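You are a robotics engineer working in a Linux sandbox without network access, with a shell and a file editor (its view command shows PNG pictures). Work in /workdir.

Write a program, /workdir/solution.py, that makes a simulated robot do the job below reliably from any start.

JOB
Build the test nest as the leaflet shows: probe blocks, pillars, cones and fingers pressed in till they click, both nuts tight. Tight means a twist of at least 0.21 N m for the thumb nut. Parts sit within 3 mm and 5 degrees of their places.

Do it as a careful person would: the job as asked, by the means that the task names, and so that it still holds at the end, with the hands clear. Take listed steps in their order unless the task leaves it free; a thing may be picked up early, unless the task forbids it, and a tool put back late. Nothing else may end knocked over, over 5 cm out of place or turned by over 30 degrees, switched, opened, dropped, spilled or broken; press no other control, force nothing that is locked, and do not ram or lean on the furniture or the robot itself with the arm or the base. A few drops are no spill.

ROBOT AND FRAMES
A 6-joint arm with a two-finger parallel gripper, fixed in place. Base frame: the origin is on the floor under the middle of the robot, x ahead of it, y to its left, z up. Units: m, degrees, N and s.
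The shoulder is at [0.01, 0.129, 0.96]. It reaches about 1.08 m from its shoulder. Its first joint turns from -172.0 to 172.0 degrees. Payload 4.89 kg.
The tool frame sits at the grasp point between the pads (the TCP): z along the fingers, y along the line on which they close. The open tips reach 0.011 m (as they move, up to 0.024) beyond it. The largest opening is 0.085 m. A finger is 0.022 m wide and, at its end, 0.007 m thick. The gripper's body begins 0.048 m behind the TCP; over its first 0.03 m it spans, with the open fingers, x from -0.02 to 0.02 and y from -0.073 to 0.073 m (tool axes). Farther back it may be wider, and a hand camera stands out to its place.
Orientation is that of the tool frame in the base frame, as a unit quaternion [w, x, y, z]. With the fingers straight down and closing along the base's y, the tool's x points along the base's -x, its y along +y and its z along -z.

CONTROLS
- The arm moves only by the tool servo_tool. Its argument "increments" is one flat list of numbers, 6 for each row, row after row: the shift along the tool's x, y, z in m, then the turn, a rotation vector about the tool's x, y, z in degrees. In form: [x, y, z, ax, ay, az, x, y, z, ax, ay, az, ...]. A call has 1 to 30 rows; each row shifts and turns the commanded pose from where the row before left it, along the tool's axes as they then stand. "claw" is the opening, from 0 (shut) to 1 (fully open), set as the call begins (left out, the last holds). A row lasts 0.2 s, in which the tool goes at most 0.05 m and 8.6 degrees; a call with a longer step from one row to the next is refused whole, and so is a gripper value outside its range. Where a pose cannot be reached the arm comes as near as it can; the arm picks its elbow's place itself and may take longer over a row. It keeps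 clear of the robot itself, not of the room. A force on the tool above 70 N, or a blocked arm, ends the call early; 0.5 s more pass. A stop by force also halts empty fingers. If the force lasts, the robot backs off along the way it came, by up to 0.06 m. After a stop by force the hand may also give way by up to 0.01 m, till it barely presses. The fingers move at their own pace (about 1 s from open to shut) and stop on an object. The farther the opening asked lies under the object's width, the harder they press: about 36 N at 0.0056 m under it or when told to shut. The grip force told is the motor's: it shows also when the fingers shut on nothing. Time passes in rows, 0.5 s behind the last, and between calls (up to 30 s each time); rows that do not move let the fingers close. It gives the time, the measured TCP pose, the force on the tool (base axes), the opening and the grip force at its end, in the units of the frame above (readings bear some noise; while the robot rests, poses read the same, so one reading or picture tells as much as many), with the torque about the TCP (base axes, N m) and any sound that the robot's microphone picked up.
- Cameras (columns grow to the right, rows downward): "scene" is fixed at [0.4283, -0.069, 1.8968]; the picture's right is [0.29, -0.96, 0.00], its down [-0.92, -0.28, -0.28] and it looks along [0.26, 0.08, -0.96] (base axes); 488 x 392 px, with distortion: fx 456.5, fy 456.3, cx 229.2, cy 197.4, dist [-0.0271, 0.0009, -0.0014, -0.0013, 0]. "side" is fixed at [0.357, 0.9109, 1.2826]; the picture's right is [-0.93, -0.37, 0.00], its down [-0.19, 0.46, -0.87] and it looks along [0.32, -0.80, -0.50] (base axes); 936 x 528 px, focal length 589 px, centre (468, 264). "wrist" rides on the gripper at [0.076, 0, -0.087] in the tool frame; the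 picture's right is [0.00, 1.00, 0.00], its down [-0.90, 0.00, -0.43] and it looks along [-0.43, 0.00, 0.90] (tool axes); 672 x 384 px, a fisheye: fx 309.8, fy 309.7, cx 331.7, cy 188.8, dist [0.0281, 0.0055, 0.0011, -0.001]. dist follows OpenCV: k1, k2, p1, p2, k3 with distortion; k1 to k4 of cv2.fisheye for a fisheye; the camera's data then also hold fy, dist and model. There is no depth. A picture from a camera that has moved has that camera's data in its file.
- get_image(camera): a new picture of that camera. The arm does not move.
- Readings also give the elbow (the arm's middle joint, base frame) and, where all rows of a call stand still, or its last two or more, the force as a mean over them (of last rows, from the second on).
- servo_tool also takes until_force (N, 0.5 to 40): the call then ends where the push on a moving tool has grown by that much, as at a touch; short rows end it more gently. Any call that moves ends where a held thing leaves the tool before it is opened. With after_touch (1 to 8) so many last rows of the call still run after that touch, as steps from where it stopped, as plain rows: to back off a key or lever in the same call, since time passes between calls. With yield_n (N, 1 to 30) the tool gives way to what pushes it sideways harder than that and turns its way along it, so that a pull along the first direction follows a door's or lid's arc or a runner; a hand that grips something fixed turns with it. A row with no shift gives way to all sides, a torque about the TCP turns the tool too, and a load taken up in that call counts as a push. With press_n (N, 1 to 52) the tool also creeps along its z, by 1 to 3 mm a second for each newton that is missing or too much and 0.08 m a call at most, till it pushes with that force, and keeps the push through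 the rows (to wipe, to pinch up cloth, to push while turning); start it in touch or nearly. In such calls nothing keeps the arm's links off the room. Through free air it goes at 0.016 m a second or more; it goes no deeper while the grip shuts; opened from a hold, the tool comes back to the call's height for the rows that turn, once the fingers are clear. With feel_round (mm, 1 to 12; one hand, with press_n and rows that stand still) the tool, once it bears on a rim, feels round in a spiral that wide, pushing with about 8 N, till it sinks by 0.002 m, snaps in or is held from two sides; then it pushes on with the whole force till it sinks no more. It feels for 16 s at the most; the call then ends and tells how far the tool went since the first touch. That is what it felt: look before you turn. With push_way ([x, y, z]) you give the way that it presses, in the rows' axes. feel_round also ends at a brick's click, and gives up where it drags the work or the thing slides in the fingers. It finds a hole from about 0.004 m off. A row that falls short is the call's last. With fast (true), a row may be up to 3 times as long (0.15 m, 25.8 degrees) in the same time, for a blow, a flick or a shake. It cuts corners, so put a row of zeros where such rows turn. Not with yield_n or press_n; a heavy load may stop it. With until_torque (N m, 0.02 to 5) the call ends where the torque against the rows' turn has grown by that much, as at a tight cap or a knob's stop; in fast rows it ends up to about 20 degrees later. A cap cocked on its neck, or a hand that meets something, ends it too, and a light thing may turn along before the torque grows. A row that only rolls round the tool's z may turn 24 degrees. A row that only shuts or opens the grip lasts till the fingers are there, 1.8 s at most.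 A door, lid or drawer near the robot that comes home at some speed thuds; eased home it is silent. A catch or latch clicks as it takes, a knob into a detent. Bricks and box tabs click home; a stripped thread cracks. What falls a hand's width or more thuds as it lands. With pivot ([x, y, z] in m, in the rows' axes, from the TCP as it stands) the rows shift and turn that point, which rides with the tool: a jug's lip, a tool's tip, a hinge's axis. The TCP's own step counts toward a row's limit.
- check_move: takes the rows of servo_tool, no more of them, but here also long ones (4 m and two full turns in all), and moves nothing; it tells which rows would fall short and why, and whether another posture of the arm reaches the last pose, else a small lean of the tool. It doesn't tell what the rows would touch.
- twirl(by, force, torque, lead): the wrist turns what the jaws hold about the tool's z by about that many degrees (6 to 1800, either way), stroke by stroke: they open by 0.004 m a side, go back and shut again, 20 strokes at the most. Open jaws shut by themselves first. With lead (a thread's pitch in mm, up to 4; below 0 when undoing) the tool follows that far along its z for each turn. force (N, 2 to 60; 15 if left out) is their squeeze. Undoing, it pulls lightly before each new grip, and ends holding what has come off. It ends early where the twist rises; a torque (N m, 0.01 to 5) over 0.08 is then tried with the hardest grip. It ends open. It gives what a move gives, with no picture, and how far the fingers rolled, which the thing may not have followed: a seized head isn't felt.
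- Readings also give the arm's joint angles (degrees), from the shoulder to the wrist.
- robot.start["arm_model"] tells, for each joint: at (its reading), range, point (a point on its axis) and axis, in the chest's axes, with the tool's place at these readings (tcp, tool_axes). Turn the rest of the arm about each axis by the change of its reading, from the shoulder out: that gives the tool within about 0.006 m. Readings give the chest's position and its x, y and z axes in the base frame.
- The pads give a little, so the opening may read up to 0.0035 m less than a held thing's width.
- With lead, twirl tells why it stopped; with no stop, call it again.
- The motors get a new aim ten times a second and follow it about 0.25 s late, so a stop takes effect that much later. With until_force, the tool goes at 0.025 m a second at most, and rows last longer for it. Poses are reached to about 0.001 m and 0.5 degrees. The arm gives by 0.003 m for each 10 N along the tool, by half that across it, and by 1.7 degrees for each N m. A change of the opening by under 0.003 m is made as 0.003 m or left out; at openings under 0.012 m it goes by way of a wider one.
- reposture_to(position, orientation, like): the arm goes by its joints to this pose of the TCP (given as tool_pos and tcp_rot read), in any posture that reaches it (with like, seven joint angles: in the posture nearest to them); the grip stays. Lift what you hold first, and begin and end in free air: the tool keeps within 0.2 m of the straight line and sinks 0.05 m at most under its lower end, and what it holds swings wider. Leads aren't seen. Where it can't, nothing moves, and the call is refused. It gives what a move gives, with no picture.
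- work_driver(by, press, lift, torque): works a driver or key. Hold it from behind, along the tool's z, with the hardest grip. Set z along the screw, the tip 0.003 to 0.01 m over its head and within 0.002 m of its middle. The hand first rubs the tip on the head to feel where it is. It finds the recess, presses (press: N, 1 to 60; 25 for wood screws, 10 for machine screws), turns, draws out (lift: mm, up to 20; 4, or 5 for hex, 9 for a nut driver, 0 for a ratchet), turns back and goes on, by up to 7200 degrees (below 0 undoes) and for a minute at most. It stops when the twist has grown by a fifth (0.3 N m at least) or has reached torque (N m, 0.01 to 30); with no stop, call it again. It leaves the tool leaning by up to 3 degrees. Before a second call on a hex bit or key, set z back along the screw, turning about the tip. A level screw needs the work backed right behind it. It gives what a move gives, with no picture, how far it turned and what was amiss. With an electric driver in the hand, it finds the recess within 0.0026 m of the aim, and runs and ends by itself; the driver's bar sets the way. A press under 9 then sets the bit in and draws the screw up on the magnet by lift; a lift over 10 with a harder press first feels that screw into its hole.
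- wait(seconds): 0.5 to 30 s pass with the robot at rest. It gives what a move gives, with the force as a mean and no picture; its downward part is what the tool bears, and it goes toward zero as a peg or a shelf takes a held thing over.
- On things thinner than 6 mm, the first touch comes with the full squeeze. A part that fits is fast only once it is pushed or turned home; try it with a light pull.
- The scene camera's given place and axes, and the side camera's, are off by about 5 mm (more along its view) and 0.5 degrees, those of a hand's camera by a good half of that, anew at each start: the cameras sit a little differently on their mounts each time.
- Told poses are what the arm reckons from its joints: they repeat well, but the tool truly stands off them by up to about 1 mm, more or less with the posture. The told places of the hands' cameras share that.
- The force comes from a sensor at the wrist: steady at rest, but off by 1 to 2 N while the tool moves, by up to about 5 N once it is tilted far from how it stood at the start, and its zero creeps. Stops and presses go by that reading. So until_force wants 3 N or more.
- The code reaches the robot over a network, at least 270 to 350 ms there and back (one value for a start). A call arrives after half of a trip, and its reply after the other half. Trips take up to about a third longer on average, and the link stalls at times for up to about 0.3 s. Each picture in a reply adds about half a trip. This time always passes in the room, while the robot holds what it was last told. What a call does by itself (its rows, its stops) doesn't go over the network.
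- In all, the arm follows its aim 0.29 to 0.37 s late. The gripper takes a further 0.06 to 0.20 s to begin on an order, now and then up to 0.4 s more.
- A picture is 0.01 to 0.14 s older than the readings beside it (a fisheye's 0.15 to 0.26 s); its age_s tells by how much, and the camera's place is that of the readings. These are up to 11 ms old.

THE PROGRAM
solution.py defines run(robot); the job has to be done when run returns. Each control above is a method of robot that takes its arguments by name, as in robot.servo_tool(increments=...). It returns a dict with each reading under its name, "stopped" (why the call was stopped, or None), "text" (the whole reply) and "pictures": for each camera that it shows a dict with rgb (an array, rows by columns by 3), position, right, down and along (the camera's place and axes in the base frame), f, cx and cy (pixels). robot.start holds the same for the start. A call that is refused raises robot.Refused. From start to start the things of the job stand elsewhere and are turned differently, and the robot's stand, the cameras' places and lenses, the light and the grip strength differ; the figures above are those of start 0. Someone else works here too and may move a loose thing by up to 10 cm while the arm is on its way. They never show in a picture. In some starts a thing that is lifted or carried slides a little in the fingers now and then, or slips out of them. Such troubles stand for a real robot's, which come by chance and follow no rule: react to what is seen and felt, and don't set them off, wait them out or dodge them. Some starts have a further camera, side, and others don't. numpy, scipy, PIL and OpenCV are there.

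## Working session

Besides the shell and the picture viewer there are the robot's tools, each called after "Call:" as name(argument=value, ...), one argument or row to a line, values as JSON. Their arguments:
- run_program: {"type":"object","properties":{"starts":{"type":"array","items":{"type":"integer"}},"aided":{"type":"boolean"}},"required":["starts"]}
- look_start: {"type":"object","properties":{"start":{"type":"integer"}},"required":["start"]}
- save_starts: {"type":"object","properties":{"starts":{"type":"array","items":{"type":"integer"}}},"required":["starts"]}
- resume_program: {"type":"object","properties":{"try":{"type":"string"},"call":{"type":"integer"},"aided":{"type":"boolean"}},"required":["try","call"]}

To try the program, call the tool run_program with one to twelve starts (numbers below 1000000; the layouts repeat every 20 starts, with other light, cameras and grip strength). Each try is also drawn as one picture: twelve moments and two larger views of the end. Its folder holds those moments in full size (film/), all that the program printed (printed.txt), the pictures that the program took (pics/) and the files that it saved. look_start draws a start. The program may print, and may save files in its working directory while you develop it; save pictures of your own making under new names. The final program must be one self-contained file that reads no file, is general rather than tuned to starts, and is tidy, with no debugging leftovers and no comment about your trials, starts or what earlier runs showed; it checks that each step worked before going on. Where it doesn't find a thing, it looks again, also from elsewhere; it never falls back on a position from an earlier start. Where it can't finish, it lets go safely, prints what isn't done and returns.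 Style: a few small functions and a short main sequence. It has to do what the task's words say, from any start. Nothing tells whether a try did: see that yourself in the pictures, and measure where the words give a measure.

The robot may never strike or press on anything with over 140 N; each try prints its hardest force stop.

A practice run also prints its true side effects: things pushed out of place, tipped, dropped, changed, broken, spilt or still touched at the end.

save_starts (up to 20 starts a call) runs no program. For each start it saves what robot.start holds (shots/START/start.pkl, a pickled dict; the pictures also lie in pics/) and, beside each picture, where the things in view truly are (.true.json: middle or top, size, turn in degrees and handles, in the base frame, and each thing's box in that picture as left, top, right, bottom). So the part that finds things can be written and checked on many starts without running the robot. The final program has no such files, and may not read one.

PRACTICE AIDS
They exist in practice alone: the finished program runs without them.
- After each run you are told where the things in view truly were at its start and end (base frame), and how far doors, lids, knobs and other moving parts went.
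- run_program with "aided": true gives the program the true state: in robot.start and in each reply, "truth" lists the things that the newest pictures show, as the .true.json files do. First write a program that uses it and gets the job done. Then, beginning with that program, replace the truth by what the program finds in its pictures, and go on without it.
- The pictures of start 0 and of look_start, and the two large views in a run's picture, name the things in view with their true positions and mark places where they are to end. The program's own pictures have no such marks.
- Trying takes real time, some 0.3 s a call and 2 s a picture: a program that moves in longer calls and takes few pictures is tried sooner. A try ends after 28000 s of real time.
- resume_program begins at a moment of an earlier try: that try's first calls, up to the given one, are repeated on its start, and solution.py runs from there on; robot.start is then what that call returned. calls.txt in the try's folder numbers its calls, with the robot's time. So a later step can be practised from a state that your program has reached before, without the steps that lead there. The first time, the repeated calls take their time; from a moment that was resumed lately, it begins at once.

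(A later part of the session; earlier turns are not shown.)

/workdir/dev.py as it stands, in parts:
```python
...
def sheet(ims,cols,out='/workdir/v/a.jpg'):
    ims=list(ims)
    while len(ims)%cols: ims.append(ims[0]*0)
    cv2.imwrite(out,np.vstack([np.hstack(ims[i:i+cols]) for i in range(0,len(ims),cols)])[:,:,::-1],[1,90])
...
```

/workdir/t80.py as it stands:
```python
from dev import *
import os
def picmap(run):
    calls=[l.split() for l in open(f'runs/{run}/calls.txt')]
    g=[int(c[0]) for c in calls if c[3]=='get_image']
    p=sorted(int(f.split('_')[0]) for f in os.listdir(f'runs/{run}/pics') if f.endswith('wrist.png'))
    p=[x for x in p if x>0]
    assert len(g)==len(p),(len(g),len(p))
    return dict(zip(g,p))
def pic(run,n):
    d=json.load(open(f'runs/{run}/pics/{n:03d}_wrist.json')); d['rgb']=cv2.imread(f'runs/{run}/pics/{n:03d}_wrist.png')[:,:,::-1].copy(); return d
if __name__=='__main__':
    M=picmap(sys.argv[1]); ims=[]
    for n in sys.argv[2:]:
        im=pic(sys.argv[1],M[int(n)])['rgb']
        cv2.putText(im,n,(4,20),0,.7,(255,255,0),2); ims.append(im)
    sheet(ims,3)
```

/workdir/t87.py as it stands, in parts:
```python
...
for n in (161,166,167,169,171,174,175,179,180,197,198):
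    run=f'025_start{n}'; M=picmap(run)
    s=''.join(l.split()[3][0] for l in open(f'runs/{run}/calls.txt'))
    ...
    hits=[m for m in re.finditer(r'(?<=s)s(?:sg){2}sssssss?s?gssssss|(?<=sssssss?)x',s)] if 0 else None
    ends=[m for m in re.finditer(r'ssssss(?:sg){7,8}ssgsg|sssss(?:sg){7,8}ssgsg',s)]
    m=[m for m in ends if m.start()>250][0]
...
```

View /workdir/v/a.jpg

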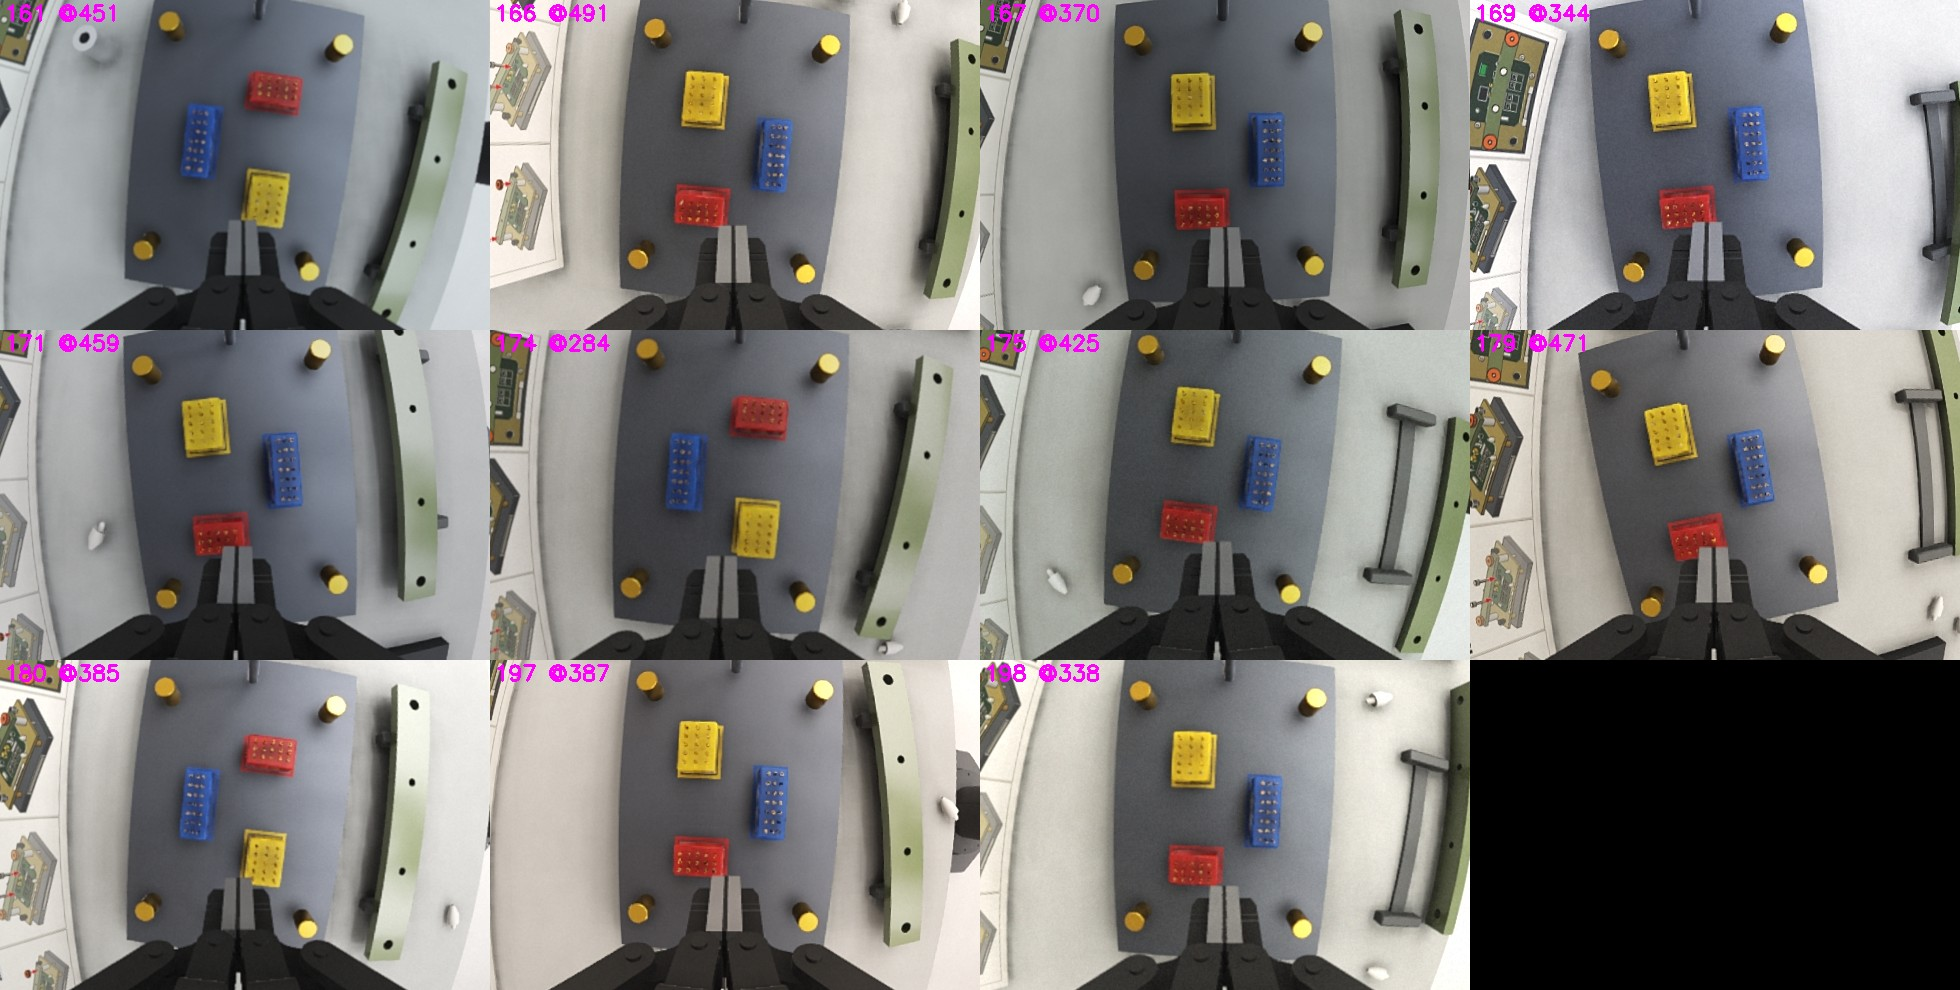

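```bash
cd /workdir; export OMP_NUM_THREADS=1; cat > t88.py <<'E'
from t80 import *
import re
ims=[];ims2=[]
for n in (161,166,167,169,171,174,175,179,180,197,198):
    run=f'025_start{n}'; M=picmap(run)
    im=cv2.imread(f'runs/{run}/film.png')[600:1000,640:1280,::-1].copy(); cv2.putText(im,str(n),(4,24),0,.8,(255,0,255),2); ims.append(im)
    s=''.join(l.split()[3][0] for l in open(f'runs/{run}/calls.txt'))
    m=list(re.finditer(r'(?:sg){7,8}ssgsg',s))[-1]
    g=[i+1 for i in range(m.start(),m.end()) if s[i]=='g'][:-2]
    im=pic(run,M[g[2]])['rgb'][:330,90:580].copy(); cv2.putText(im,f'{n} @{g[2]}',(4,20),0,.7,(255,0,255),2); ims2.append(im)
sheet(ims,3); sheet(ims2,4,'/workdir/v/b.jpg')
E
python t88.py
```

```text
(no output)
```

View /workdir/v/a.jpg

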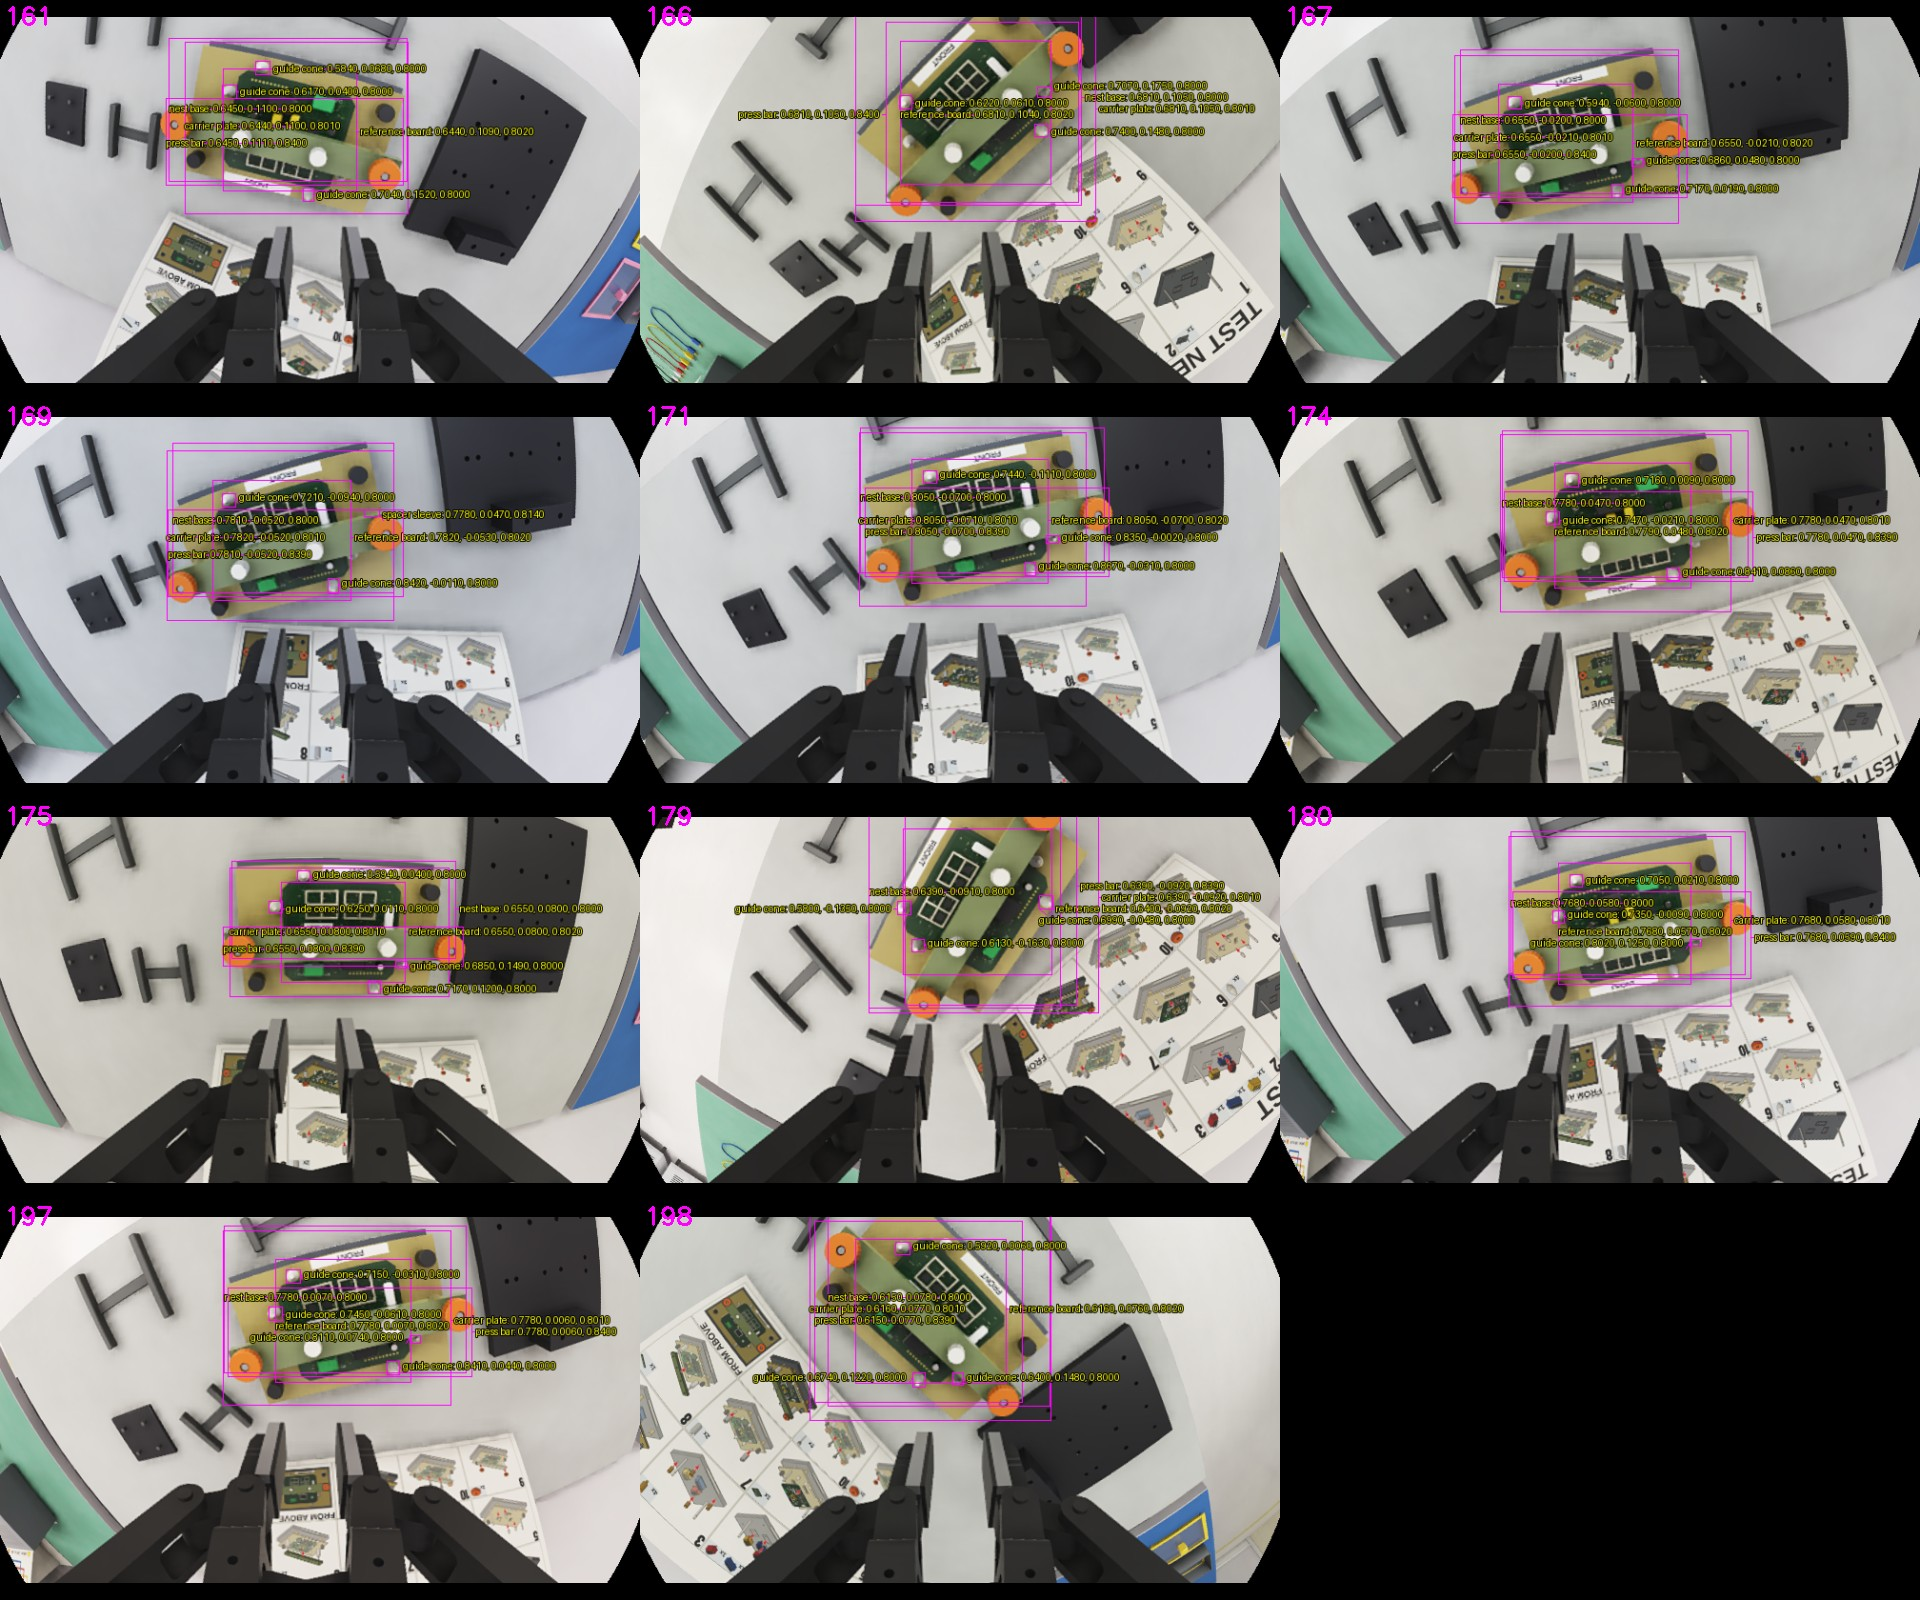

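View /workdir/v/b.jpg

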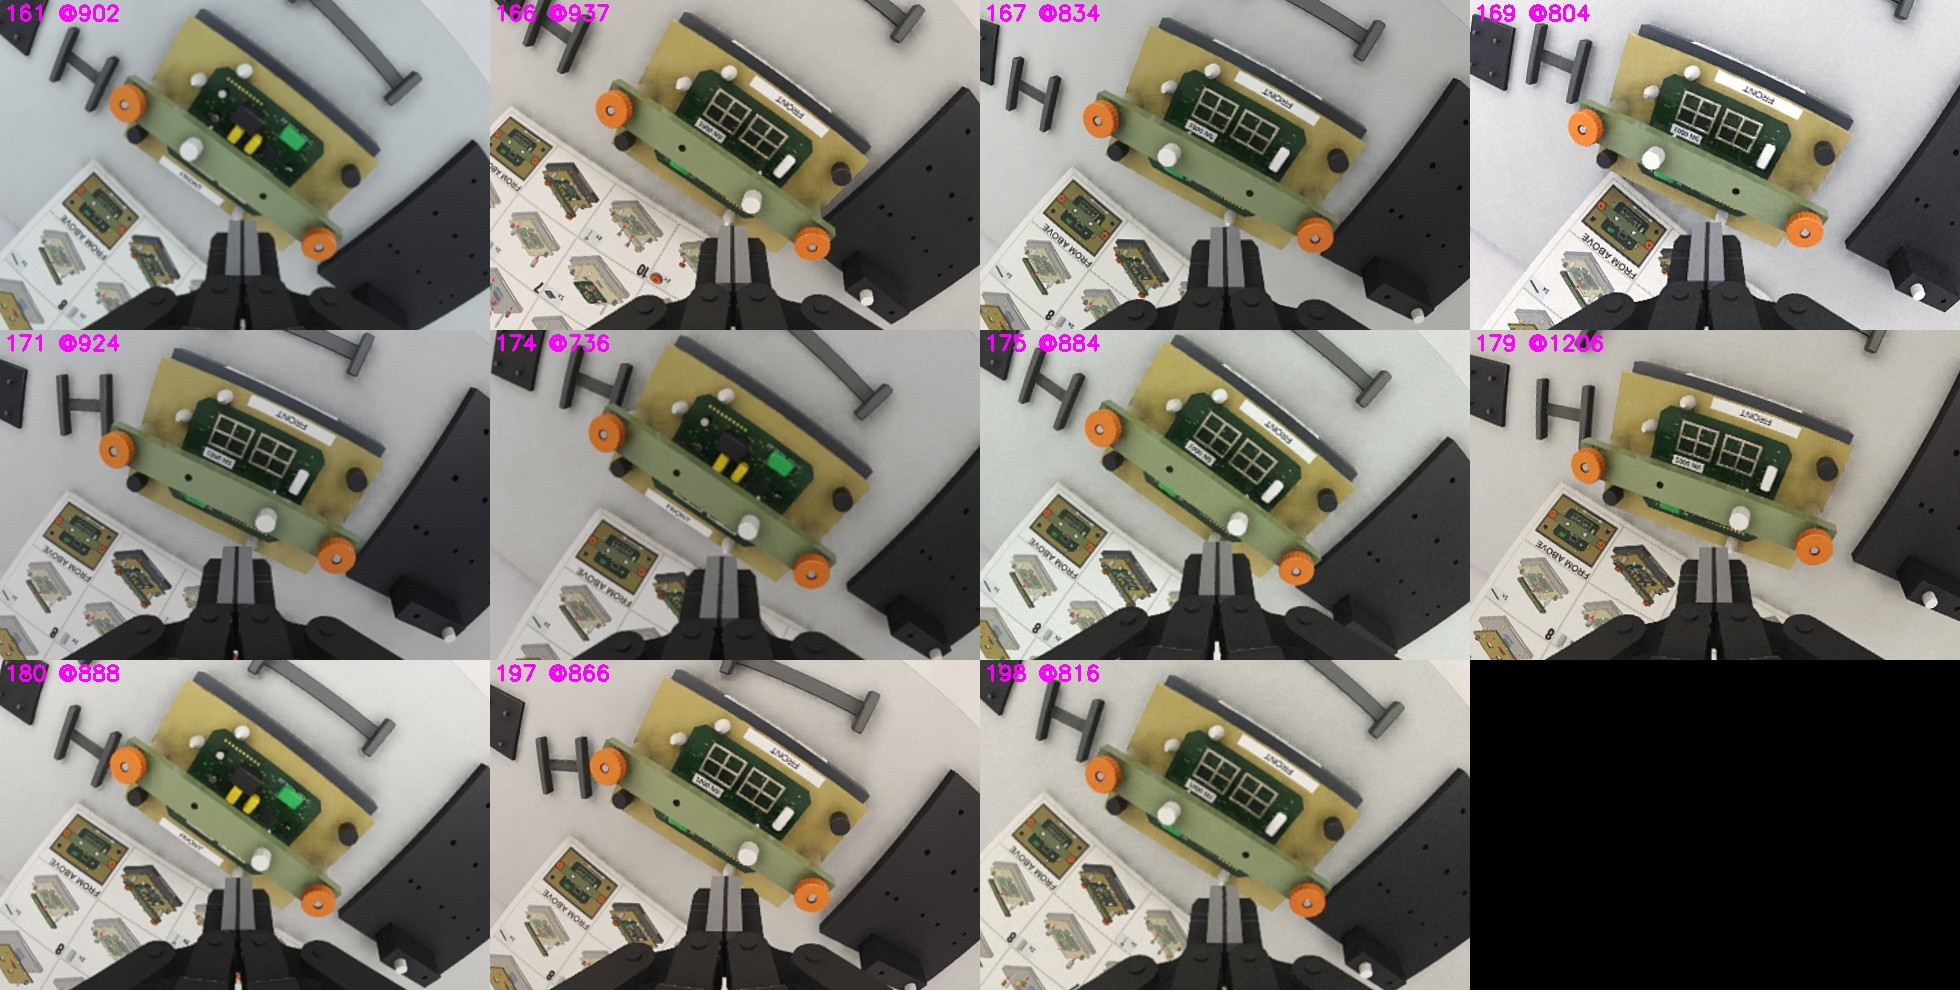

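```bash
cd /workdir; md5sum solution.py runs/025_start198/solution.py; grep -nE "open\(|pickle|truth|imwrite|np\.load|np\.save" solution.py; grep -n "print(" solution.py; sed -n 1,22p solution.py; wc -l solution.py; cat runs/025_start*/printed.txt | sed -E 's/row [0-9]+/row N/; s/[0-9.]+ mm/N mm/' | sort | uniq -c
```

```text
9436bf5cb3d41d52640599394171bc28  solution.py
9436bf5cb3d41d52640599394171bc28  runs/025_start198/solution.py
1700:            print(f'Trying again: {setback}.')
1712:            print(f'Looking again: {setback}.')
1723:        print('The test nest is built.')
1725:        print(f'Stopped: {reason}. Not fitted: {", ".join(kind.name for kind, _, _ in STEPS[done:])}.')
"""Build the test nest: find each part with the hand camera, fit it, and check that it sits.

Lengths are in mm, angles in degrees, poses are 4 x 4 matrices in the robot's base frame.
"""
from collections import Counter
from contextlib import suppress
from dataclasses import dataclass, field, replace
from functools import cache
from itertools import islice, product

import cv2
import numpy as np
from numpy.linalg import inv, norm
from scipy import ndimage
from scipy.spatial import ConvexHull
from scipy.spatial.transform import Rotation

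X, Y, Z = np.eye(3)
TABLE = 740.0


# ------------------------------------------------------------------ geometry
1727 solution.py
      1 Stopped: no pillar can be taken. Not fitted: pillar, carrier plate, cone, cone, cone, cone, board, sleeve, sleeve, press bar, thumb nut, thumb nut, finger, finger.
     11 The test nest is built.
     10 Trying again: the arm was stopped on its way: stopped in row N: the held thing left the tool; the commanded pose is now the measured one.
      2 Trying again: the fingers shut to N mm on the cone.
      1 Trying again: the fingers shut to N mm on the pillar.
      1 Trying again: the fingers shut to N mm on the thumb nut.
      1 Trying again: the fingers stopped N mm short of the cone.
      1 Trying again: the fingers stopped N mm short of the pillar.
```

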